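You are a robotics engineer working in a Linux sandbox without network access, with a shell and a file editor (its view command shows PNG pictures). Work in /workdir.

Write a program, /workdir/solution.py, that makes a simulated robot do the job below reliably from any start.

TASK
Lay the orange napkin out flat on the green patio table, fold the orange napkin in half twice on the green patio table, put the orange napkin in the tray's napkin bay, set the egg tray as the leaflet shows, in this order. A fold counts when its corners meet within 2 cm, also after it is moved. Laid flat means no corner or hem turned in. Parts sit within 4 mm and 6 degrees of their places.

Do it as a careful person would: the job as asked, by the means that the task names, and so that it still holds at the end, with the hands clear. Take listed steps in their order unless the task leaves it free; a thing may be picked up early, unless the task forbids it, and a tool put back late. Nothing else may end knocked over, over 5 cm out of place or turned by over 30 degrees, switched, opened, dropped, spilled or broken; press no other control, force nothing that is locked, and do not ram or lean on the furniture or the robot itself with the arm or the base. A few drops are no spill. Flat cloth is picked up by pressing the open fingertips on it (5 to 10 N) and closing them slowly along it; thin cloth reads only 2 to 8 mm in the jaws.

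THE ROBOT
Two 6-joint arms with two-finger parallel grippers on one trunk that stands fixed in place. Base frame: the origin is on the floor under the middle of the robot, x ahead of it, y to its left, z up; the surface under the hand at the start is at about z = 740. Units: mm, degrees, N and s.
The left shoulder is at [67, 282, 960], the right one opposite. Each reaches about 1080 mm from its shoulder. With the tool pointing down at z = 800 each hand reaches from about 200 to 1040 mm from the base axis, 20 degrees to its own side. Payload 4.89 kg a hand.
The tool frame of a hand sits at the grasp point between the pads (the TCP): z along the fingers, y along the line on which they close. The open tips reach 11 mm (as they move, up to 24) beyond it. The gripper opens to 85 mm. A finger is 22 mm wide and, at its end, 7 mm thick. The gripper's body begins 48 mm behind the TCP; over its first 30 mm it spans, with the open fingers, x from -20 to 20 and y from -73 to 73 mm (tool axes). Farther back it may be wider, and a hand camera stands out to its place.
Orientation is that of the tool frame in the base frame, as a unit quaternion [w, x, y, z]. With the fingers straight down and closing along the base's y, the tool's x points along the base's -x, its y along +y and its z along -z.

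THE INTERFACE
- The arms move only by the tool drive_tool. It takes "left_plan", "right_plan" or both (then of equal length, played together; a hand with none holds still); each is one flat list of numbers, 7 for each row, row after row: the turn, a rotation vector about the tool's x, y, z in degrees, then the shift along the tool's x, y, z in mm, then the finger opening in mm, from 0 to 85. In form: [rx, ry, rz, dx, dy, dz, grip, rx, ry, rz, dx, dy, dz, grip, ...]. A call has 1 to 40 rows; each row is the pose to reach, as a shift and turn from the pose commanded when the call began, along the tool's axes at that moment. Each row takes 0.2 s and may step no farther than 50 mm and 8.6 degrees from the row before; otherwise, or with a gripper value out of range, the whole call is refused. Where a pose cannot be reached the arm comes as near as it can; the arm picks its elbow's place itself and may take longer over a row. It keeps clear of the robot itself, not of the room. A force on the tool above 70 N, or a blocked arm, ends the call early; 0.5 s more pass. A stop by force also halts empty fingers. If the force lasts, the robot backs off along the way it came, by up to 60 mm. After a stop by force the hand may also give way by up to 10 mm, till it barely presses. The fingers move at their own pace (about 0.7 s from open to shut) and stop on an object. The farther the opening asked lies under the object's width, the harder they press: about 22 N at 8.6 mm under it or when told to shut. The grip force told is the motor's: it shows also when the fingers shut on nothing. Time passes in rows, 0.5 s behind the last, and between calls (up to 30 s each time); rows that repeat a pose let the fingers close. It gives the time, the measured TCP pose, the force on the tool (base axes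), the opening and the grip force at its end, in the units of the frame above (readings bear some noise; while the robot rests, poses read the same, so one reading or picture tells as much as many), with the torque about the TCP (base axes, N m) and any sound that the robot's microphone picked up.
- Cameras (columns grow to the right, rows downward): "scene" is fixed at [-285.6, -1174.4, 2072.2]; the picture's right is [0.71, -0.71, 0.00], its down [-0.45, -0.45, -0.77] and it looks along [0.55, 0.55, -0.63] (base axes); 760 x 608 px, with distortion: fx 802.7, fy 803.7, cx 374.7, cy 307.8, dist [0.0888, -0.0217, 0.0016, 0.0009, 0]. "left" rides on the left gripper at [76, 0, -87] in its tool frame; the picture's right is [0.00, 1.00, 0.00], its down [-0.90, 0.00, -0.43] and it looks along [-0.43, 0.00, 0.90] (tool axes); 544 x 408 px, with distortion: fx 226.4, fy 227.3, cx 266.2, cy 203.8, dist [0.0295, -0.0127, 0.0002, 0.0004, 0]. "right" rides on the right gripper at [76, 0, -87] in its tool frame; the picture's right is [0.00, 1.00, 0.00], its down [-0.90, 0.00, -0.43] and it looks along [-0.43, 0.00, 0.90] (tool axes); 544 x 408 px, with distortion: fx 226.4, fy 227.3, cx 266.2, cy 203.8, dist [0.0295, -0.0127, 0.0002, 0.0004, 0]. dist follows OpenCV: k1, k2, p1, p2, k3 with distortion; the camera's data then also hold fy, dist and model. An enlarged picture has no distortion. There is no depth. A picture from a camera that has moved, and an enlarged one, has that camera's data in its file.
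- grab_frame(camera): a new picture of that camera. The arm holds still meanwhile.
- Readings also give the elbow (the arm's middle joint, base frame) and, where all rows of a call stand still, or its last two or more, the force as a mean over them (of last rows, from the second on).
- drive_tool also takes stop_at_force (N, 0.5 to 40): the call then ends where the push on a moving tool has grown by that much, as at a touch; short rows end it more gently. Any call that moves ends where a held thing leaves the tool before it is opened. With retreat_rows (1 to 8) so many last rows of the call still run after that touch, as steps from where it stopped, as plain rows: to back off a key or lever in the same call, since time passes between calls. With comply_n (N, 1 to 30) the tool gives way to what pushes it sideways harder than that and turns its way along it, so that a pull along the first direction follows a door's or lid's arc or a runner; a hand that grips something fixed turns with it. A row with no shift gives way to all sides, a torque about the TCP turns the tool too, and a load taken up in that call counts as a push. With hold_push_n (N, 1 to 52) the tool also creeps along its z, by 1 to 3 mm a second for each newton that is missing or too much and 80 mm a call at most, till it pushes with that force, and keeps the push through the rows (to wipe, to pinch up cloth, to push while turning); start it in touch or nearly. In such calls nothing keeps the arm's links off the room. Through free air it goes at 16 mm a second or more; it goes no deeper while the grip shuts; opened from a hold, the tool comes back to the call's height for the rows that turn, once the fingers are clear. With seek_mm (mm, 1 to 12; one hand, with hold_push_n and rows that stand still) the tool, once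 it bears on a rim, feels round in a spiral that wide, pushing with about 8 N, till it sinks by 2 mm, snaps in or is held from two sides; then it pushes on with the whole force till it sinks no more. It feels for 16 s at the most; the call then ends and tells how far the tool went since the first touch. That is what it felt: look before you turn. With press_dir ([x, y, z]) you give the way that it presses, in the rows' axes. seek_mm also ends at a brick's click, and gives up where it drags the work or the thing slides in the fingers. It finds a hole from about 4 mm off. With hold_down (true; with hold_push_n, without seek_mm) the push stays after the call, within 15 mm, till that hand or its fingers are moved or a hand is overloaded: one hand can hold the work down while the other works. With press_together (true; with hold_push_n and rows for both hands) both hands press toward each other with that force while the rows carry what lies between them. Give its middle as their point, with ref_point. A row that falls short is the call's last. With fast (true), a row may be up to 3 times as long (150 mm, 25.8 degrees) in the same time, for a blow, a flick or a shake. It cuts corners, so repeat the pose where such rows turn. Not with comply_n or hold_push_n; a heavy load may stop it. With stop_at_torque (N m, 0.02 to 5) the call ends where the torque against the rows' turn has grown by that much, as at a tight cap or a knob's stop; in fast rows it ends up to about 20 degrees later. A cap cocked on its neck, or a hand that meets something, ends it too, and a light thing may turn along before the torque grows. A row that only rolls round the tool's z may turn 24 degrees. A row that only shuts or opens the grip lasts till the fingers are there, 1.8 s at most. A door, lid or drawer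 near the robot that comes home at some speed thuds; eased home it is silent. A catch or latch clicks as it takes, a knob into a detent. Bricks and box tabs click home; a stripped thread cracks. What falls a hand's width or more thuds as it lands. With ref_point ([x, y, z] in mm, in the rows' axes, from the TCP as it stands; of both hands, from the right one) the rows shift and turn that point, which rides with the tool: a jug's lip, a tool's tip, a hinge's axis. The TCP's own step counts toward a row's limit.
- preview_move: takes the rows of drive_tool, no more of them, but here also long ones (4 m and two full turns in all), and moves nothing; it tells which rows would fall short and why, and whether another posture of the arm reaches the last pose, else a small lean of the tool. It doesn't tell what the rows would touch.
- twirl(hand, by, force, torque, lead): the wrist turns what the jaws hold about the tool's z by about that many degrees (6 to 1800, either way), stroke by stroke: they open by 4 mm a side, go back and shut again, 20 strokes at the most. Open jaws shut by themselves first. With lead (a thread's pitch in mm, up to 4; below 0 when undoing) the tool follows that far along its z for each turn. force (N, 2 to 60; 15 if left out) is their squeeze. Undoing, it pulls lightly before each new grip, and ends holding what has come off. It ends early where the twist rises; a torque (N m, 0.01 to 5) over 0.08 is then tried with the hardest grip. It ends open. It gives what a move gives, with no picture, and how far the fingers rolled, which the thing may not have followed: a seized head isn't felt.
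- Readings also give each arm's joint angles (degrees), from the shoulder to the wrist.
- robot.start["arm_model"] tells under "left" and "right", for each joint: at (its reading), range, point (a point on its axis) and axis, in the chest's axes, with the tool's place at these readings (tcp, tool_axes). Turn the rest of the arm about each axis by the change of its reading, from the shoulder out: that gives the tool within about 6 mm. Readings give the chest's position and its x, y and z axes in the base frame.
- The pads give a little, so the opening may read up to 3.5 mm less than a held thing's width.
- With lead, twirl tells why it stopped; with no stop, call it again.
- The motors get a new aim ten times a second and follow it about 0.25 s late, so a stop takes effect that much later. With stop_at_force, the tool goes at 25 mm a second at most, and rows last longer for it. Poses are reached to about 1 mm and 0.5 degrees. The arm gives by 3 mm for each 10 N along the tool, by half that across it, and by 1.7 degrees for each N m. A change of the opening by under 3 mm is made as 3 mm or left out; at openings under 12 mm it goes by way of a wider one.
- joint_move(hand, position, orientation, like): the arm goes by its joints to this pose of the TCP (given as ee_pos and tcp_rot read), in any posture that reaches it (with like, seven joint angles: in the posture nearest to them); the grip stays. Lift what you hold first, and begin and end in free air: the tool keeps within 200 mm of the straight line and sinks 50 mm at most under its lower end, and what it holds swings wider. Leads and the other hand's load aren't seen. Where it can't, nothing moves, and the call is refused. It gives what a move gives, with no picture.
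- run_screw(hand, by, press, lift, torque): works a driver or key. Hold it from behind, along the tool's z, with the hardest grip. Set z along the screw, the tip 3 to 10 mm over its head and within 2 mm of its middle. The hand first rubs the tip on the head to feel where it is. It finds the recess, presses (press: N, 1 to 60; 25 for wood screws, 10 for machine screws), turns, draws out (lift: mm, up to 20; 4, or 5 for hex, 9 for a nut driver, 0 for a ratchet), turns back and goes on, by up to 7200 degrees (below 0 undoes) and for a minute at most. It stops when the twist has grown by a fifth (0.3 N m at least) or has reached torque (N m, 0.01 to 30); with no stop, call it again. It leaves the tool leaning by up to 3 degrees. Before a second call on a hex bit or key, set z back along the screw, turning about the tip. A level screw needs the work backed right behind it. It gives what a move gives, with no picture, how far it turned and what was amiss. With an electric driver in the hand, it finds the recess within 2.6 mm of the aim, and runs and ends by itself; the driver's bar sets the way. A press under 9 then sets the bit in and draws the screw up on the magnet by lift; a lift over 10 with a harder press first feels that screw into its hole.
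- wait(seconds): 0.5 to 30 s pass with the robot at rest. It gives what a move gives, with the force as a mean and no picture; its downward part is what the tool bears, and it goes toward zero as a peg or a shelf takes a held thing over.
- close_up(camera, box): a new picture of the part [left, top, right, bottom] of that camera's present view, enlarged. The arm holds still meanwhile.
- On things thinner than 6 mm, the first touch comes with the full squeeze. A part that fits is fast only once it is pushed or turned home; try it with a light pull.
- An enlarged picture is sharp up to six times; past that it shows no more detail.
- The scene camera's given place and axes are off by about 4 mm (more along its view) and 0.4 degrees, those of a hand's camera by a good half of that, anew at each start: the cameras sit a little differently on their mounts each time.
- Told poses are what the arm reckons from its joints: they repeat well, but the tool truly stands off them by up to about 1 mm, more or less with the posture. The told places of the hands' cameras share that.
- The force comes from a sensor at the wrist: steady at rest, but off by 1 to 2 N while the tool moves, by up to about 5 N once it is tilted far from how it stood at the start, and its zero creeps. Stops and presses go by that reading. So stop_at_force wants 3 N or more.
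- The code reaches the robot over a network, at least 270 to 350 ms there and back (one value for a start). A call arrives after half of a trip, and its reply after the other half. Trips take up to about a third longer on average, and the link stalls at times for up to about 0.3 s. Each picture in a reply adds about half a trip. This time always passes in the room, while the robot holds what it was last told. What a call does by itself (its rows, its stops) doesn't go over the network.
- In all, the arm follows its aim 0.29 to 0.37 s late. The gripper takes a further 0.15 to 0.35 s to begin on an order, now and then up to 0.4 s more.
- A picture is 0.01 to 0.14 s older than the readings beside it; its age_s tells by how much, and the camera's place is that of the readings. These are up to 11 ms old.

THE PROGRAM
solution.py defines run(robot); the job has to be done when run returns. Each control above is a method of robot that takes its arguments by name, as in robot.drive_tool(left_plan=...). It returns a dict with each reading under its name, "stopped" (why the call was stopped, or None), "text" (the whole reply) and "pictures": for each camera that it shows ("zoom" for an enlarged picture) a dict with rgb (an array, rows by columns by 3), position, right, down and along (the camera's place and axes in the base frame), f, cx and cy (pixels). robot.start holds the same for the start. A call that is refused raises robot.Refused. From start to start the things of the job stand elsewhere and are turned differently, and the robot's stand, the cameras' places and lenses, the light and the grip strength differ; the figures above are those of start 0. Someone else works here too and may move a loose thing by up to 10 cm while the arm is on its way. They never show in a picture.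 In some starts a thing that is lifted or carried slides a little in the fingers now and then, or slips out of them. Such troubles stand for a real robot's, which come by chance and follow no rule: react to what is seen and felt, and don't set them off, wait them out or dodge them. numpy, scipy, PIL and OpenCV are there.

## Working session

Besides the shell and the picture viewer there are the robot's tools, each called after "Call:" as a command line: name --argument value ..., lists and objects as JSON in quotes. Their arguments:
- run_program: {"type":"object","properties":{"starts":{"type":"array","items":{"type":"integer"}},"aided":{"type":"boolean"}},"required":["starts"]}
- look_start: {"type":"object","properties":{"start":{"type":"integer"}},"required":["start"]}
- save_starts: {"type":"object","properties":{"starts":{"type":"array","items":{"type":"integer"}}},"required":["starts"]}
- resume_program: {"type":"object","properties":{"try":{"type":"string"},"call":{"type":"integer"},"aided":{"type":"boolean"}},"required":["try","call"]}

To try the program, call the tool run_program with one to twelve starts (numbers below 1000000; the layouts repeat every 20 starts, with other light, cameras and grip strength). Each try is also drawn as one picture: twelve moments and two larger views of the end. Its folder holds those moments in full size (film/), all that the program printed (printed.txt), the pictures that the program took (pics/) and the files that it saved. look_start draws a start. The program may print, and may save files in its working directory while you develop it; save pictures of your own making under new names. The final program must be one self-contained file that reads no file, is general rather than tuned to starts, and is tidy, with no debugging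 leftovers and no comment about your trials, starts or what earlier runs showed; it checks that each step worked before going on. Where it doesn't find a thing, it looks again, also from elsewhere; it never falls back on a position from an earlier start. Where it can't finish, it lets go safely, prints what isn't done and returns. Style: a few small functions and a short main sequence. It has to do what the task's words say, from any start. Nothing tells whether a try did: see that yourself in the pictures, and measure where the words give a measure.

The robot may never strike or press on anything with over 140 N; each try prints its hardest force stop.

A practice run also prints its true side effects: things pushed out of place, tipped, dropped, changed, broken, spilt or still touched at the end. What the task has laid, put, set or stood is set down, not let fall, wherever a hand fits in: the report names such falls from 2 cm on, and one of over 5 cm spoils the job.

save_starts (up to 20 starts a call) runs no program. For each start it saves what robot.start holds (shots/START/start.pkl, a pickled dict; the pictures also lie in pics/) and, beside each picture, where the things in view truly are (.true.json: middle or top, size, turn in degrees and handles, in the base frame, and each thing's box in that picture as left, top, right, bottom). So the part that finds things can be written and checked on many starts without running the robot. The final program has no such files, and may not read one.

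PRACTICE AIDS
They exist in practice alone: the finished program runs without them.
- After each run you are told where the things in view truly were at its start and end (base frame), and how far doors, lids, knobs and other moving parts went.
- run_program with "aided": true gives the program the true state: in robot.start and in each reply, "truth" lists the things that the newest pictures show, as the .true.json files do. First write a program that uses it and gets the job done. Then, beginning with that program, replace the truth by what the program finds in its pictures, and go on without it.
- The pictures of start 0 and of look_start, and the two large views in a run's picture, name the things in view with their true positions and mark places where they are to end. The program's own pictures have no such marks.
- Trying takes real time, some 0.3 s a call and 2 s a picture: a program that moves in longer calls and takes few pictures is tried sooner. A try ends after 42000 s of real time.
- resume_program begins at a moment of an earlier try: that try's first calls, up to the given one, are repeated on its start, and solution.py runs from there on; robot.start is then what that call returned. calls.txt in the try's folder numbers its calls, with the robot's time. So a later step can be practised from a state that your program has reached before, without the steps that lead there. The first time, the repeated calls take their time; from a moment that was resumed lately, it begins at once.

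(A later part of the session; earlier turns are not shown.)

View /workdir/start0/pics/000_scene.png

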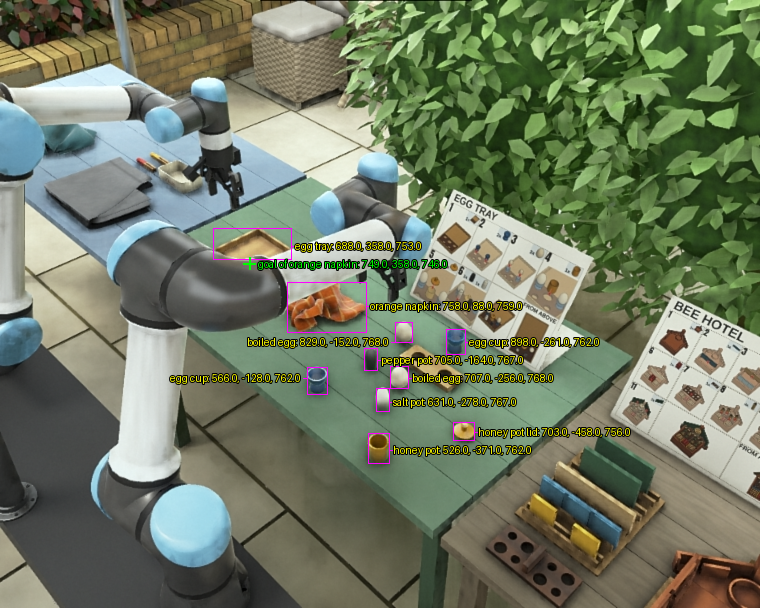

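```bash
cd /workdir && ls && cat mk.sh && wc -l src/* && cat src/a_base.py
```

```text
__pycache__
cy.py
dec.py
dec2.py
dec3.py
ds.pkl
ds.py
e1.py
e10.py
e11.py
e12.py
e13.py
e14.py
e15.py
e16.py
e17.py
e18.py
e2.py
e3.py
e4.py
e5.py
e6.py
e7.py
e8.py
e9.py
ed.py
fake.py
fl.py
k2.py
k3.py
k4.py
kin.py
lg.py
lib0.py
m.py
mk.sh
nap.py
p1.py
p2.py
p3.py
p4.py
pics
runs
sheets.py
shots
solution.py
src
src_0101
src_0102
src_0430
src_0540
src_0800
src_1100
src_1530
start0
t1.py
t10.py
t11.py
t12.py
t13.py
t14.py
t15.py
t16.py
t17.py
t18.py
t2.py
t3.py
t4.py
t5.py
t6.py
t7.py
t8.py
t9.py
undef.py
v
vv.py
vw.py
w2.py
w3.py
w4.py
w5.py
w6.py
w7.py
w8.py
x1.py
x2.py
x3_1.py
x3_2.py
x3_3.py
x3_4.py
x4.py
x5.py
x6.py
x7.py
x8.py
xlib.py
xlib2.py
xlib3.py
#!/bin/bash
# mk.sh [experiment files]: build solution.py; with an experiment the dev hooks are appended
cd /workdir; if [ -z "$1" ]; then cat src/[a-z]_*.py > solution.py; else cat src/[a-z]_*.py src/dev.py "$@" > solution.py; fi; python -m py_compile solution.py; date
  340 src/a_base.py
  142 src/b_site.py
  367 src/c_cloth.py
  193 src/d_fold.py
   46 src/dev.py
  357 src/e_parts.py
   26 src/f_main.py
 1471 total
"""Lay the napkin flat, fold it twice, put it in the tray's bay and set the egg tray."""
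import itertools
import math

import cv2
import numpy as np
from scipy.ndimage import maximum_filter1d
from scipy.optimize import least_squares
from scipy.spatial.transform import Rotation

LEFT, RIGHT = "left", "right"
HANDS = (LEFT, RIGHT)
SIDE = {LEFT: 1, RIGHT: -1}
OTHER = {LEFT: RIGHT, RIGHT: LEFT}
TABLE_Z = 740.0
OPEN = 85.0
CRAMPED = 640.0  # with more reach than this to spare, an arm is folded up as far as it goes
UP = np.array([0.0, 0.0, 1.0])
EDGE_SAMPLES = 90


class Unfinished(Exception):
    """A step of the job could not be done."""


# ---------------------------------------------------------------- geometry

def unit(v):
    return np.asarray(v, float) / max(np.linalg.norm(v), 1e-9)


def heading(v):
    return math.degrees(math.atan2(v[1], v[0]))


def direction(degrees):
    return np.array([math.cos(math.radians(degrees)), math.sin(math.radians(degrees))])


def across(v):
    return np.array([-v[1], v[0]])


def at(xy, z):
    return np.insert(np.asarray(xy, float)[..., :2], 2, z, axis=-1)


def dist(a, b):
    return float(np.linalg.norm(np.asarray(a, float)[:2] - np.asarray(b, float)[:2]))


def tool(yaw=0.0, lean=0.0, toward=0.0):
    """Fingers down, then leaning their tips toward a heading. At yaw 0 they close along y, with the camera behind."""
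    tilt = Rotation.from_rotvec(at(lean * direction(toward - 90), 0), degrees=True)
    return tilt * Rotation.from_euler("z", yaw, degrees=True) * Rotation.from_quat([0, 1, 0, 0])


def leaning(yaw, lean):
    """The same, with the lean as a level vector in degrees."""
    return tool(yaw, float(np.linalg.norm(lean)), heading(lean))


def wrapped(degrees):
    return (degrees + 180) % 360 - 180


def closing_yaw(line, near):
    """The yaw nearest to `near` at which the fingers close along `line`."""
    return (heading(line) - near) % 180 - 90 + near


def tip_length(opening):
    """How far the fingertips stand beyond the TCP."""
    return math.sqrt(57.15 ** 2 - (opening / 2 - 5.5) ** 2) - 32.5


def by_tip(tip, rotation, grip=None, opening=0.0):
    """The pose that brings the fingertips to a point."""
    return tip - tip_length(opening) * rotation.apply(UP), rotation, grip


def arm_base(hand):
    return np.array([60.0, 420.0 * SIDE[hand], 960.0])


def spare_reach(hand, position, rotation=None):
    """By how many mm the arm could stretch beyond this pose."""
    fingers = -UP if rotation is None else rotation.apply(UP)
    wrist = np.asarray(position, float) - 242 * fingers - arm_base(hand)
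    radius = max(np.linalg.norm(wrist[:2]), 140.0)
    out = at(direction(heading(wrist) + SIDE[hand] * math.degrees(math.asin(130 / radius))), 0)
    forward = unit(np.cross(np.cross(out, UP), fingers))
    return 812 - math.hypot((wrist - 100 * forward) @ out, (wrist - 100 * forward)[2])


# ---------------------------------------------------------------- motion

class Arms:
    """Moves the hands through poses in the base frame and keeps the newest readings."""

    def __init__(self, robot):
        self.robot = robot
        self.reading = robot.start
        self.grip = {h: 0.0 if self.reading[h + "_grasp_force"] > 3 else min(OPEN, self.width(h)) for h in HANDS}
        self.mount = {h: mount_of(robot.start, h) for h in HANDS}
        self.mount_error = {h: np.zeros(3) for h in HANDS}
        self.green = {h: table_colour(robot.start["pictures"][h]["rgb"]) for h in HANDS}

    def position(self, hand):
        return np.array(self.reading[hand + "_ee_pos"], float)

    def rotation(self, hand):
        return Rotation.from_quat(np.roll(self.reading[hand + "_tcp_rot"], -1))

    def width(self, hand):
        return self.reading[hand + "_width"]

    def holds(self, hand):
        return self.grip[hand] < self.width(hand) - 1.0 and self.reading[hand + "_grasp_force"] > 1.0

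    def load(self, hand):
        """The force on a hand and its torque about the TCP in N mm."""
        return np.array([self.reading[hand + "_contact_force"], 1000 * np.array(self.reading[hand + "_moment"])])

    def move(self, *stops, step=45.0, rest=0, **options):
        """Go through stops {hand: (position, rotation, grip)}, None keeping a value. Tells why it stopped early."""
        hands = [h for h in HANDS if any(h in stop for stop in stops)]
        now = {h: (self.position(h), self.rotation(h), self.grip[h]) for h in hands}
        rows = {h: [] for h in hands}
        for stop in stops:
            aim = {h: [old if new is None else new for new, old in zip(stop.get(h, now[h]), now[h])] for h in hands}
            turn = {h: self.blend(now[h][1], aim[h][1]) for h in hands}
            count = math.ceil(max(max(np.linalg.norm(aim[h][0] - now[h][0]) / step, turn[h][1] / 7.5, 1) for h in hands))
            for h, k in itertools.product(hands, range(1, count + 1)):
                a = k / count
                rows[h].append((now[h][0] + a * (aim[h][0] - now[h][0]), turn[h][0](a), now[h][2] + a * (aim[h][2] - now[h][2])))
            now = aim
        return self.play({h: r + r[-1:] * rest for h, r in rows.items()}, **options)

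    @staticmethod
    def blend(start, end):
        """A blend of two orientations whose yaw never passes the wrist's end stop, and its length in degrees."""
        def split(rotation):
            lean = Rotation.align_vectors([rotation.apply(UP)], [-UP])[0]
            return np.array([*lean.as_rotvec(degrees=True)[:2], heading(-(lean.inv() * rotation).apply([1, 0, 0]))])
        a, b = split(start), split(end)

        def blend(t):
            x, y, yaw = a + t * (b - a)
            return Rotation.from_rotvec([x, y, 0], degrees=True) * tool(yaw)
        steps = [(blend(t / 8).inv() * blend((t + 1) / 8)).magnitude() for t in range(8)]
        return blend, math.degrees(8 * max(steps))

    def play(self, rows, **options):
        """Drive the rows {hand: [(position, rotation, grip), ...]} as they are."""
        for first in range(0, len(next(iter(rows.values()))), 40):
            plans = {}
            for hand, poses in rows.items():
                origin, back = self.position(hand), self.rotation(hand).inv()
                if first and np.linalg.norm(poses[first - 1][0] - origin) > 4:
                    return "fell short"
                plans[hand + "_plan"] = [float(v) for p, r, g in poses[first:first + 40]
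                                         for v in (*(back * r).as_rotvec(degrees=True), *back.apply(p - origin), np.clip(g, 0, OPEN))]
            self.reading = self.robot.drive_tool(**plans, **options)
            for hand in rows:
                self.grip[hand] = plans[hand + "_plan"][-1]
            if self.reading["stopped"]:
                return self.reading["stopped"]
        return None

    def go(self, hand, position=None, rotation=None, grip=None, **options):
        return self.move({hand: (position, rotation, grip)}, **options)

    def bring(self, hand, pose):
        """Move one hand to a pose while the other makes way."""
        return self.move({hand: pose, OTHER[hand]: park_pose(OTHER[hand])})

    def picture(self, hand, points=None):
        """A picture from a hand's camera, enlarged round the points if any are given."""
        rotation = self.rotation(hand)
        if points is None:
            view = self.robot.grab_frame(camera=hand)["pictures"][hand]
        else:
            size = np.array(self.mount[hand]["rgb"].shape[1::-1])
            pixels = project(self.mount[hand], rotation.inv().apply(points - self.position(hand)))
            low, high = np.clip(pixels.min(0), 0, size - 20), np.clip(pixels.max(0), 20, size)
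            view = self.robot.close_up(camera=hand, box=[int(v) for v in (*low, *np.maximum(high, low + 20))])["pictures"]["zoom"]
        return {**view, "position": view["position"] - rotation.apply(self.mount_error[hand]), "green": self.green[hand]}


# ---------------------------------------------------------------- pictures

def mount_of(reading, hand):
    """A hand camera's data in the frame of its tool."""
    view = reading["pictures"][hand]
    back = Rotation.from_quat(np.roll(reading[hand + "_tcp_rot"], -1)).inv()
    axes = {key: back.apply(np.array(view[key])) for key in ("right", "down", "along")}
    return {**view, **axes, "position": back.apply(view["position"] - np.array(reading[hand + "_ee_pos"]))}


def project(view, points):
    """The pixels at which points of the base frame show."""
    offset = np.asarray(points, float) - view["position"]
    depth = np.maximum(offset @ view["along"], 1.0)
    x, y = np.clip(offset @ view["right"] / depth, -1.7, 1.7), np.clip(offset @ view["down"] / depth, -1.7, 1.7)
    if view.get("dist") is not None:
        k1, k2, p1, p2, k3 = view["dist"]
        r = x * x + y * y
        gain = 1 + r * (k1 + r * (k2 + r * k3))
        x, y = x * gain + 2 * p1 * x * y + p2 * (r + 2 * x * x), y * gain + p1 * (r + 2 * y * y) + 2 * p2 * x * y
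    return np.stack([view["f"] * x + view["cx"], view.get("fy", view["f"]) * y + view["cy"]], -1)


def onto(view, points, z):
    """Where the lines of sight to points cross a level plane."""
    rays = points - view["position"]
    return view["position"][:2] + rays[..., :2] * (z - view["position"][2]) / rays[..., 2:]


def shades(rgb):
    """Red over green, blue over green and green itself, as logarithms."""
    red, green, blue = np.moveaxis(np.log(cv2.GaussianBlur(rgb.astype(np.float32), (0, 0), 0.7) + 4), -1, 0)
    return np.dstack([red - green, blue - green, green])


def table_colour(rgb):
    """The shades of the green table in a picture, which take in the camera's colour cast."""
    pixels = shades(rgb).reshape(-1, 3)
    return np.median(pixels[(pixels[:, 0] < -0.07) & (pixels[:, 1] < 0.05) & (pixels[:, 2] > 3.8)], axis=0)


class Map:
    """A picture laid onto a level plane, rows along x and columns along y, its shades measured from the table's."""

    def __init__(self, view, low, high, z=TABLE_Z, cell=1.0):
        self.low, self.cell = np.array(low[:2], float), cell
        self.xy = np.stack(np.meshgrid(*(np.arange(low[i], high[i], cell) for i in (0, 1)), indexing="ij"), -1)
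        pixels = project(view, np.dstack([self.xy, np.full(self.xy.shape[:2], z)])).astype(np.float32)
        self.seen = ((pixels > 1) & (pixels < np.array(view["rgb"].shape[1::-1]) - 2)).all(-1)
        self.red, self.blue, self.light = np.moveaxis(cv2.remap(shades(view["rgb"]), pixels, None, cv2.INTER_LINEAR) - view["green"], -1, 0)
        self.table = self.seen & (np.hypot(self.red, self.blue) < 0.12)
        if self.table.mean() > 0.1:
            self.light -= np.median(self.light[self.table])

    def outline(self, mask):
        contours = cv2.findContours(mask.astype(np.uint8), cv2.RETR_EXTERNAL, cv2.CHAIN_APPROX_NONE)[0]
        return self.low + self.cell * max(contours, key=cv2.contourArea)[:, 0, ::-1]

    def filled(self, outline):
        cells = np.round(16 * (outline - self.low)[:, ::-1] / self.cell).astype(np.int32)
        return cv2.fillPoly(np.zeros(self.seen.shape, np.uint8), [cells], 1, shift=4) > 0

    def blobs(self, mask, least):
        """The outlines of the mask's pieces that cover at least so many square millimetres."""
        contours = cv2.findContours((mask & self.seen).astype(np.uint8), cv2.RETR_EXTERNAL, cv2.CHAIN_APPROX_NONE)[0]
        return [self.low + self.cell * c[::-1, 0, ::-1] for c in contours if cv2.contourArea(c) * self.cell ** 2 > least]

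    def pieces(self, mask, neck):
        """The outlines of the mask's pieces. What is too long for one thing is cut apart at ever wider necks."""
        size = int(neck / self.cell) | 1
        for outline in self.blobs(mask, 170):
            cores = self.blobs(morph(self.filled(outline), cv2.MORPH_ERODE, size), 4) if box_of(outline)[2] > 70 and neck < 36 else []
            parts = [morph(self.filled(core), cv2.MORPH_DILATE, size) for core in cores]
            yield from [piece for part in parts for piece in self.pieces(part, neck + 8)] or [outline]


def area(outline):
    return cv2.contourArea(outline.astype(np.float32))


def box_of(outline):
    """The middle of the smallest rectangle round an outline, its short and long side, and the long side's heading."""
    middle, (first, second), turn = cv2.minAreaRect(outline.astype(np.float32))
    return np.array(middle), min(first, second), max(first, second), turn + (90 if second > first else 0)


def morph(mask, operation, size):
    disc = cv2.getStructuringElement(cv2.MORPH_ELLIPSE, (size, size))
    return cv2.morphologyEx(mask.astype(np.uint8), operation, disc) > 0


def look_pose(arms, hand, target, height, yaw=0.0):
    """A pose in reach from which the camera has the target in the part of its view that the fingers leave free."""
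    mount = arms.mount[hand]
    free = unit(mount["along"] - 0.3 * mount["down"])
    upright = tool(yaw, math.degrees(math.atan2(free[0], free[2])), yaw)
    for pull in range(0, 400, 20):
        eye = at(target[:2] + pull * unit(arm_base(hand)[:2] - target[:2]), target[2] + height)
        rotation = Rotation.align_vectors([unit(target - eye)], [upright.apply(free)])[0] * upright
        position = eye - rotation.apply(mount["position"])
        if spare_reach(hand, position, rotation) > 20:
            break
    return position, rotation, OPEN


def park_pose(hand):
    return np.array([430.0, 480.0 * SIDE[hand], 1060.0]), tool(), OPEN


def box_points(low, high, z=TABLE_Z):
    return np.array([[x, y, z] for x in (low[0], high[0]) for y in (low[1], high[1])])


def hull_of(view, points):
    """The corners of a convex body's outline in a picture, with the outward normals and lengths of its sides."""
    pixels = project(view, points)
    corners = pixels[cv2.convexHull(pixels.astype(np.float32), returnPoints=False)[:, 0]]
    sides = np.roll(corners, -1, 0) - corners
    lengths = np.linalg.norm(sides, axis=1)
    return corners, sides[:, ::-1] * [1, -1] / np.maximum(lengths, 1e-9)[:, None], lengths


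def edges_near(view, image, points, span):
    """The sharpest changes of colour within a span of pixels of a convex body's outline, all round it."""
    corners, normals, lengths = hull_of(view, points)
    run = np.r_[0, lengths.cumsum()]
    places = np.linspace(0, run[-1], EDGE_SAMPLES, endpoint=False)
    spots = np.stack([np.interp(places, run, np.r_[c, c[0]]) for c in corners.T], -1)
    offsets = np.arange(-span - 1, span + 1.01, 0.25)[:, None]
    lines = spots[:, None] + offsets * normals[np.searchsorted(run, places, "right") - 1, None]
    colours = cv2.remap(image, lines.astype(np.float32), None, cv2.INTER_CUBIC, borderMode=cv2.BORDER_REPLICATE)
    steps = np.linalg.norm(colours[:, 8:] - colours[:, :-8], axis=2)
    best = (steps * np.linspace(1, 2, steps.shape[1])).argmax(1)
    return lines[np.arange(len(lines)), best + 4][(steps.max(1) > 5) & (best > 0) & (best < steps.shape[1] - 1)]


def fit(view, body, start, spans):
    """The values for which body(values) has its outline on the picture's edges, and the share of the outline that has."""
    image = cv2.GaussianBlur(view["rgb"].astype(np.float32), (0, 0), 1.2)
    values = start = np.array(start, float)
    scale = view["f"] / np.linalg.norm(body(values).mean(0) - view["position"])
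    for span in spans:
        edges = edges_near(view, image, body(values), span * scale)

        def misses(trial):
            corners, normals, _ = hull_of(view, body(trial))
            return np.r_[((edges[:, None] - corners) * normals).sum(-1).max(1) / scale, 0.05 * (trial - start)]
        result = least_squares(misses, values, bounds=(start - 28, start + 28), loss="cauchy", f_scale=0.2 * span, max_nfev=12)
        values = result.x
    return values, np.sum(np.abs(result.fun[:len(edges)]) < 0.4 * spans[-1]) / EDGE_SAMPLES
```

```bash
cd /workdir && cat src/c_cloth.py
```

```text
# ---------------------------------------------------------------- seeing and holding the napkin

NAPKIN = 315.0
HALF = NAPKIN / 2
PINCHES = {1: (28, 0.0, 7), 2: (29, 1.7, 12), 4: (36, 2.1, 14)}  # layers: bite, drop of the outer fingertip, push
CHECK = NAPKIN / 8
INSET = 16.0
SIGNS = tuple(itertools.product((-1, 1), repeat=2))
# After each fold: the outline's size, the corners with a hem on top, how blunt each corner may be, how far inside the hem may end.
STAGES = (((318, 318), SIGNS, (11, 11, 11, 11), (-15, 15)),
          ((162, 321), SIGNS[:2], (12, 12, 12, 12), (-15, 14)),
          ((162.5, 160.5), SIGNS[:1], (12.5, 13, 14, 22), (-6.5, 12.5)))


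def cloth_in(plan, tray):
    """Where a map shows the napkin. Its paler hem counts only where it can't be the tray's wood."""
    orange = morph((plan.red > 0.55) & (plan.red - plan.blue > 0.85) & plan.seen, cv2.MORPH_OPEN, 5)
    hem = (plan.red - plan.blue > 0.42) & morph(orange, cv2.MORPH_DILATE, 25) & ~tray.covers(plan.xy, 6)
    return morph(morph(orange | hem, cv2.MORPH_CLOSE, 11), cv2.MORPH_ERODE, 3) & plan.seen


def napkin_in(plan, tray):
    """The napkin on a map, or None."""
    outlines = plan.blobs(cloth_in(plan, tray), 6000)
    if not outlines:
        return None
    outline = max(outlines, key=area)
    return Sheet(plan, outline if cv2.contourArea(outline.astype(np.float32), True) > 0 else outline[::-1])


def see_napkin(arms, site):
    """The napkin from above. The right hand looks while the left one holds the napkin."""
    low, high = np.array([site.front - 25, site.lane - 260]), np.array([site.front + 450, site.lane + 220])
    busy = arms.holds(LEFT)
    for hand, height, wider in ((RIGHT, 520, 0), (RIGHT, 600, 150)) if busy else ((LEFT, 520, 0), (RIGHT, 560, 150), (LEFT, 600, 300)):
        pose = look_pose(arms, hand, at((low + high) / 2 - [40 * busy, 70 * busy], TABLE_Z), height)
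        arms.move({hand: pose}) if busy else arms.bring(hand, pose)
        view = arms.picture(hand, box_points(low - wider, high + wider))
        sheet = napkin_in(Map(view, low - [35, 70 + wider], high + [70, 110 + wider]), site.tray)
        if sheet:
            return sheet
    raise Unfinished("the napkin is not to be seen")


def turning(points):
    edges = np.roll(points, -1, 0) - points
    angles = np.degrees(np.arctan2(edges[:, 1], edges[:, 0]))
    return wrapped(angles - np.roll(angles, 1))


class Corner:
    """A corner of an outline: its point, and the directions and lengths of the edges that leave it."""

    def __init__(self, points, i):
        self.point = points[i]
        ends = [points[i - 1], points[(i + 1) % len(points)]]
        self.edges = [unit(end - self.point) for end in ends]
        self.lengths = [dist(end, self.point) for end in ends]
        self.angle = 180 - turning(points)[i]
        self.out = unit(self.normal(0) + self.normal(1))
        self.square = math.exp(-((self.angle - 90) / 18) ** 2) * min(1, min(self.lengths) / 60)

    def normal(self, k):
        """The outward normal of edge k."""
        return across(self.edges[k]) * (-1 if k else 1)

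    def on_edge(self, k, distance):
        return self.point + distance * self.edges[k], self.normal(k)


def corners_of(outline):
    """The outline's outward corners, without those at which it hardly bends."""
    points = cv2.approxPolyDP(outline.astype(np.float32), 4.0, True)[:, 0].astype(float)
    while len(points) > 4 and np.abs(turning(points)).min() < 20:
        points = np.delete(points, np.abs(turning(points)).argmin(), 0)
    return [corner for corner in (Corner(points, i) for i in range(len(points))) if corner.angle < 165]


class Sheet:
    """The napkin's anticlockwise outline on a map, taken as a rectangle with axes, sizes and corners, keyed by their signs."""

    def __init__(self, plan, outline):
        ahead = direction((box_of(outline)[3] + 45) % 90 - 45)
        self.plan, self.outline, self.axes = plan, outline, np.array([ahead, across(ahead)])
        local = outline @ self.axes.T
        low, high = local.min(0), local.max(0)
        self.size, self.middle, self.area = high - low, (low + high) / 2 @ self.axes, area(outline)
        hull = cv2.convexHull(outline.astype(np.float32))
        self.dent, self.dent_at = max((cv2.pointPolygonTest(hull, tuple(point), True), tuple(point)) for point in outline[::4])
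        self.corners, self.blunt, self.gap = {}, {}, 0.0
        for signs in SIGNS:
            gaps = np.linalg.norm(local - np.where(np.array(signs) > 0, high, low), axis=1)
            corner = (local[gaps < gaps.min() + 35] * signs).max(0) * signs
            self.corners[signs] = corner @ self.axes
            self.gap = max(self.gap, gaps.min())
            self.blunt[signs] = np.linalg.norm(local - corner, axis=1).min()
        log('   sheet', rnd(self.size), 'area', round(self.area / NAPKIN ** 2, 3), 'gap', round(self.gap), 'blunt', rnd([*self.blunt.values()]), 'turn', round(heading(ahead)), [rnd(c) for c in self.corners.values()])

    def measures(self, size, within):
        """Whether it is a whole rectangle of this size."""
        off = max(*np.abs(self.size - size), self.gap / 2, 0.75 * max(self.blunt.values()))
        return off < within and self.area > np.prod(np.array(size) - 0.7 * within)

    def checks(self, signs):
        """How far inside a corner the top layer ends along each axis, going by its checks, and how regular these are."""
        steps = np.arange(20.0, 99.0)
        xy = self.corners[signs] - np.stack(np.meshgrid(steps, steps, indexing="ij"), -1) * signs @ self.axes
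        red = cv2.remap(self.plan.red, ((xy - self.plan.low) / self.plan.cell)[..., ::-1].astype(np.float32), None, cv2.INTER_LINEAR)
        pale = np.clip(np.median(red) - red, 0, 0.3)
        pale = (pale - pale.mean()) / max(pale.std(), 1e-3)
        waves = [max(((lines * np.exp(2j * np.pi * (steps[:, None] - slant * steps) / CHECK)).mean()
                      for slant in np.linspace(-0.2, 0.2, 21)), key=abs) for lines in (pale, pale.T)]
        return np.angle(waves) / (2 * np.pi) * CHECK, np.abs(waves).min()

    def neat(self, folds, slack=0):
        """Whether it lies smooth after so many folds, with nothing turned in and the top layer's corners on the others."""
        size, tops, bluntest, (least, most) = STAGES[folds]
        checks = {signs: self.checks(signs) for signs in self.corners}
        short = (np.array([checks[signs][0] for signs in tops]) - least) % CHECK + least
        log('   neat', folds, 'dent', round(self.dent), 'short', rnd(short), 'sc', rnd([100 * c[1] for c in checks.values()]))
        faults = (np.abs(self.size - size).max() - 8, (self.size - short.min(0) - size).max() - 13,
                  self.dent - 10, np.subtract([*self.blunt.values()], bluntest).max(), short.max() - most, -short.min() - 10)
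        return max(faults) < slack and min(regular for _, regular in checks.values()) > 0.26

    def spot(self, signs, axis, inset=INSET):
        """A point near a corner, on the edge that faces along an axis, and that edge's outward normal."""
        return self.corners[signs] - inset * signs[1 - axis] * self.axes[1 - axis], signs[axis] * self.axes[axis]

    def tip(self, signs):
        """A corner's tip and the direction in which it points."""
        out = unit(np.array(signs) @ self.axes)
        return self.corners[signs] - 5 * out, out


def pinning(grip, bite, drop, width, height):
    """The pose with the inner fingertip a bite inside the grip's edge, and the outer one lower than it by the drop."""
    point, normal, yaw = grip
    slope = drop / (max(width, 8) + 7)
    tip = at(point - (bite - width / 2) * normal, TABLE_Z + height + abs(slope) * (width / 2 + 7))
    return by_tip(tip, leaning(yaw, -math.degrees(slope) * normal), width, width)


def touch_down(arms, hands, pose):
    """Lower the hands through pose(hand, height) till each touches. Gives the heights."""
    if len(hands) > 1:
        arms.move({h: pose(h, 8) for h in hands}, step=5, stop_at_force=5)
    for hand in hands:
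        arms.go(hand, *pose(hand, -6), step=4, stop_at_force=3.5)
    return {h: arms.position(h)[2] - pose(h, 0)[0][2] for h in hands}


def pinch(arms, grips, layers=1, deeper=0):
    """For {hand: (point on the edge, outward normal, yaw)}: pin the cloth with one fingertip and draw the other up to it.
    On several layers the tool is leant till both fingers bear alike: the outer one then catches the lowest layer."""
    bite, drop, push = np.add(PINCHES[layers], (deeper, 0, 0)).tolist()
    opening = bite + 8

    def pose(hand, height, width=opening):
        return pinning(grips[hand], bite, drop, width, height)
    idle = {h: park_pose(h) for h in HANDS if not arms.holds(h)}
    arms.move(*({**idle, **{h: pose(h, height) for h in grips}} for height in (130, 36)), rest=3 * (layers > 1))
    unloaded = {h: arms.load(h) for h in grips}
    floor = touch_down(arms, grips, pose)
    if max(floor.values()) > 16:
        return False
    for hand in [*grips] * 5 if layers > 1 else ():
        arms.play({hand: [pose(hand, floor[hand])] * 6}, hold_push_n=push)
        (force, torque), normal = arms.load(hand) - unloaded[hand], at(grips[hand][1], 0)
        outward = (torque @ np.cross(normal, UP) - 22 * force @ normal) / max(force[2], 3)
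        log('   level', round(drop, 2), round(outward), rnd(force, 1))
        if -6 < outward < 13:
            break
        drop += np.clip((4 - outward) / 40, -0.7, 0.7)
        floor[hand] = arms.position(hand)[2] - pose(hand, 0)[0][2]
    widths = [*np.linspace(opening, 0, 9 if layers == 1 else 13)[1:], 0]
    arms.play({h: [pose(h, floor[h], w) for w in widths] for h in grips}, hold_push_n=push)
    arms.move({h: (arms.position(h) + 1.5 * UP, None, None) for h in grips}, rest=2)
    return all(map(arms.holds, grips))


def stroke(arms, spots, span=54):
    """For {hand: (point on the edge, outward normal)}: pin the cloth with one fingertip and sweep the other out to that edge.
    What is turned up lies down, and no layer is dragged along."""
    def pose(hand, height, width=14):
        return pinning((*spots[hand], closing_yaw(spots[hand][1], -75 * SIDE[hand])), span, -1.0, width, height)
    arms.move({**{h: park_pose(h) for h in HANDS}, **{h: pose(h, 130) for h in spots}}, {h: pose(h, 30) for h in spots})
    floor = touch_down(arms, spots, pose)
    widths = [14, 14, *range(14, span - 3, 4), span - 3, span - 3]
    arms.play({h: [pose(h, floor[h], w) for w in widths] for h in spots}, hold_push_n=6)
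    arms.move({h: (arms.position(h) + 130 * UP, None, None) for h in spots})


def let_go(arms, site):
    """Free the hands. What still hangs from them is first laid down on the table."""
    def release(hands):
        if hands:
            low = {h: (at(arms.position(h), min(arms.position(h)[2], TABLE_Z + 80)) if arms.holds(h) else None, None, None) for h in hands}
            high = {h: (at(arms.position(h), max(arms.position(h)[2], LOOK_Z)), None, None) for h in hands}
            arms.move(low, {h: (None, None, 40) for h in hands}, high, step=30)
            arms.move({h: park_pose(h) for h in hands})
    hanging = [h for h in HANDS if arms.holds(h) and arms.position(h)[2] > TABLE_Z + 170]
    release([h for h in HANDS if h not in hanging and arms.grip[h] < 50])
    if hanging:
        arms.move(*({h: (np.array([site.front + x, site.lane + 130 * SIDE[h] * (len(hanging) - 1), z]), None, None) for h in hanging}
                    for x, z in ((110, 1130), (130, 1000), (270, TABLE_Z + 50))), step=30)
    release(hanging)


# ---------------------------------------------------------------- laying the napkin flat

def take_corner(arms, site, outline, hint, missed):
    """With the left hand, pinch the tip of the napkin that looks most like one of its own corners. Notes a miss."""
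    def handy(corner):
        free = not site.tray.covers(corner.point, 30) or np.abs(site.tray.axes @ (corner.point - site.tray.bay)).max() < BAY_HALF - 15
        return free and spare_reach(LEFT, at(corner.point, 880)) > 5 and corner.point[0] > site.front + 5

    def merit(corner):
        near = 0 if hint is None else 1.5 * math.exp(-dist(corner.point, hint) / 30)
        tried = sum(dist(corner.point, point) < 25 for point in missed)
        return corner.square + near - 0.6 * tried + (180 - corner.angle + dist(corner.point, outline.mean(0))) / 300
    corner = max(filter(handy, corners_of(outline)), key=merit, default=None)
    point, out = (corner.point, corner.out) if corner else (outline.mean(0) + [0, 14], direction(90))
    taken = pinch(arms, {LEFT: (point, out, closing_yaw(out, 0))}, deeper=min(12 * len(missed), 24))
    missed.append(point)
    return taken


def tail_of(outline):
    """The outline's corner farthest to the right. Where its tip is curled, the corner that its flanks would form."""
    corner = min(corners_of(outline), key=lambda c: c.point[1])
    tip = outline[outline[:, 1] < outline[:, 1].min() + 8].mean(0)
    ring = np.roll(outline, -np.linalg.norm(outline - tip, axis=1).argmin(), 0)
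    (a, b), (c, d) = ([side[np.argmax(np.linalg.norm(side - ring[0], axis=1) > r)] for r in (40, 85)] for side in (ring[::-1], ring))
    onward = np.linalg.lstsq(np.array([a - b, d - c]).T, c - a, rcond=None)[0][0]
    return corner if corner.angle < 120 else Corner(np.array([b, a + np.clip(onward, 0, 1.2) * (a - b), d]), 1)


def lay_tail(arms, site, yaw, short=False):
    """Hang the napkin from the left hand and draw it out to the left, so that its farthest corner trails. Gives that corner."""
    def pose(out, height, lean):
        return {LEFT: by_tip(np.array([site.front + 125, site.lane + out, TABLE_Z + height]), tool(yaw, lean, -90))}
    lift = 250 if site.tray.covers(arms.position(LEFT)[:2]) and arms.position(LEFT)[2] < LOOK_Z else 60
    arms.move({LEFT: (arms.position(LEFT) + lift * UP, None, None), RIGHT: park_pose(RIGHT)}, pose(20, 400, 35), pose(-20, 500, 50), step=35)
    arms.move(pose(-170, 500, 55), step=25, rest=4)
    path = ((-150, 330, 55), (0, 170, 45), (140, 60, 35)) if short else ((-150, 460, 55), (110, 290, 45), (330, 120, 35))
    arms.move(*(pose(*stop) for stop in path), step=25)
    return tail_of(see_napkin(arms, site).outline) if arms.holds(LEFT) else None


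def lay_across(arms, site, rotations, span, beyond):
    """Hang the napkin between both hands, draw it taut and drag it over the table's front edge to so far beyond its spot."""
    def poses(x, z, width):
        points = {h: np.array([x, site.lane + SIDE[h] * width / 2, z]) for h in HANDS}
        rise = next(r for r in range(0, 400, 10) if all(spare_reach(h, points[h] + r * UP, rotations[h]) < CRAMPED - 40 for h in HANDS))
        return {h: (points[h] + rise * UP, rotations[h], None) for h in HANDS}
    front, end = site.front, site.spread[0] + beyond
    arms.move({h: (arms.position(h) + 60 * UP, None, None) for h in HANDS}, poses(front + 110, 1090, span - 25), step=35)
    if not all(map(arms.holds, HANDS)):
        return False
    taut = arms.move(poses(front + 110, 1090, span + 14), step=4, stop_at_force=3)
    span = dist(arms.position(LEFT), arms.position(RIGHT)) - (6 if taut else 10)
    path = ((front - 45, 1085), (front - 45, 960), (front + 20, 840), (front + 90, 815), (end - 60, 800), (end, TABLE_Z + 32))
    return all(map(arms.holds, HANDS)) and not arms.move(*(poses(x, z, span) for x, z in path), step=28) and all(map(arms.holds, HANDS))


def slide_off(arms, hands):
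    """Open the hands that hold the far hem low over the table and draw them on, so that the hem falls flat."""
    path = ((0, 0, 0), (30, 0, 6), (36, 25 if len(hands) == 1 else 0, 100))
    arms.move(*({h: (arms.position(h) + shift, None, 30) for h in hands} for shift in path), step=30)


def spread_from_corner(arms, site):
    """With one corner in the left hand, find its neighbour and lay the napkin out by the two. Gives a corner that it saw."""
    for yaw in (0, -125):
        tail = lay_tail(arms, site, yaw)
        if tail is None:
            return None
        log('   tail', rnd(tail.point), round(tail.angle), rnd(tail.lengths), round(dist(tail.point, arms.position(LEFT))))
        length = dist(tail.point, arms.position(LEFT))
        if length < 260:
            tail = lay_tail(arms, site, yaw, short=True)
            return tail and tail.point
        if abs(tail.angle - 90) < 30 or length < 310:
            break
    if abs(tail.angle - 90) > 30 or length < 335:
        return tail.point
    far = int(tail.edges[1][0] > tail.edges[0][0])
    point, normal = tail.on_edge(far, min(75, tail.lengths[far] - 5))
    helper = closing_yaw(normal, 0)
    if not pinch(arms, {RIGHT: (point, normal, helper)}):
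        return tail.point
    if not lay_across(arms, site, {LEFT: tool(yaw, 30, -90), RIGHT: tool(helper, 20, 90)}, 350, 90):
        return None
    slide_off(arms, [RIGHT])
    corner = min(corners_of(see_napkin(arms, site).outline), key=lambda c: c.point[0])
    log('   neighbour', rnd(corner.point), round(corner.angle), rnd(corner.lengths), round(dist(corner.point, arms.position(LEFT))))
    point, normal = corner.on_edge(int(corner.edges[1][1] > corner.edges[0][1]), INSET)
    if not pinch(arms, {RIGHT: (point, normal, closing_yaw(normal, 45))}):
        return corner.point
    if lay_across(arms, site, {LEFT: tool(-90 if yaw else 90, 30, -90), RIGHT: tool(90)}, 272, 130):
        slide_off(arms, HANDS)
    return None


def near_hem(sheet):
    """The left and the right end of the napkin's near hem if that shows whole, or None."""
    if sheet.measures((NAPKIN - 10, NAPKIN), 32):
        return [sheet.corners[-1, side] + max(0, 1.4 * sheet.blunt[-1, side] - INSET) * sheet.axes[0] for side in (1, -1)]
    near = sorted(corners_of(sheet.outline), key=lambda c: c.point[0])[:2]
    if abs(dist(near[0].point, near[1].point) - NAPKIN) < 14 and min(c.square for c in near) > 0.6:
        return sorted((c.point for c in near), key=lambda point: -point[1])
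    return None


def spread_by_hem(arms, site, left, right):
    """Lay the napkin out by the ends of its near hem. That turns it over, and what was tucked under comes on top."""
    along = unit(left - right)
    grips = {h: (end - SIDE[h] * INSET * along, across(along), closing_yaw(across(along), -90 * SIDE[h]))
             for h, end in ((LEFT, left), (RIGHT, right))}
    if pinch(arms, grips) and lay_across(arms, site, {h: tool(-90 * SIDE[h]) for h in HANDS}, 282, 130):
        slide_off(arms, HANDS)


def smooth(arms, site, sheet):
    """Stroke turned-in side hems and the far hem outward, then what is still blunt or curled. Gives the sheet as it then lies."""
    (ahead, left), lack = sheet.axes, NAPKIN + 3 - sheet.size[1]
    for inset in (NAPKIN - 35, HALF, 20) if lack > 11 else ():
        stroke(arms, {h: (sheet.spot((-1, SIDE[h]), 1, inset)[0] + lack * SIDE[h] * left, SIDE[h] * left) for h in HANDS}, 80)
    stroke(arms, {h: (sheet.spot((-1, SIDE[h]), 0, 13)[0] + NAPKIN * ahead, ahead) for h in HANDS})
    sheet = see_napkin(arms, site)
    spots = [(*sheet.tip(signs), gap) for signs, gap in sheet.blunt.items() if gap > 8]
    if sheet.dent > 7:
        outward = max((*sheet.axes, *-sheet.axes), key=lambda axis: axis @ (sheet.dent_at - sheet.middle))
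        spots.append((sheet.dent_at + (sheet.dent + 3) * outward, outward, sheet.dent))
    for point, normal, gap in spots:
        stroke(arms, {LEFT if point[1] > site.lane else RIGHT: (point, normal)}, int(np.clip(2 * gap + 28, 60, 86)))
    return see_napkin(arms, site) if spots else sheet


def unfold(arms, site, sheet):
    """Pinch up the top layer alone near its corner and spread the napkin from there. Gives a corner that it saw."""
    point, out = sheet.tip((-1, -1))
    inside = 12 + np.clip(sheet.checks((-1, -1))[0].max(), 0, 15)
    return spread_from_corner(arms, site) if pinch(arms, {LEFT: (point - inside * out, out, closing_yaw(out, 0))}) else None


def flatten(arms, site, hint=None):
    """Lay the napkin out flat in its lane, beginning at a corner near the hint. Gives the sheet."""
    missed, turned, smoothed = [], 0, 0
    for _ in range(24):
        let_go(arms, site)
        sheet = see_napkin(arms, site)
        if sheet.measures((NAPKIN - 10, NAPKIN), 28) and dist(sheet.middle, site.spread) < 32:
            sheet, smoothed = smooth(arms, site, sheet), smoothed + 1
            if sheet.neat(0, smoothed // 2):
                return sheet
        hem = near_hem(sheet)
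        turned = turned + 1 if hem and turned < 3 else 0
        if turned:
            spread_by_hem(arms, site, *hem)
        elif take_corner(arms, site, sheet.outline, hint, missed):
            hint = spread_from_corner(arms, site)
            if arms.holds(LEFT) or arms.grip[LEFT]:
                missed.clear()
    raise Unfinished("the napkin does not lie flat")
```

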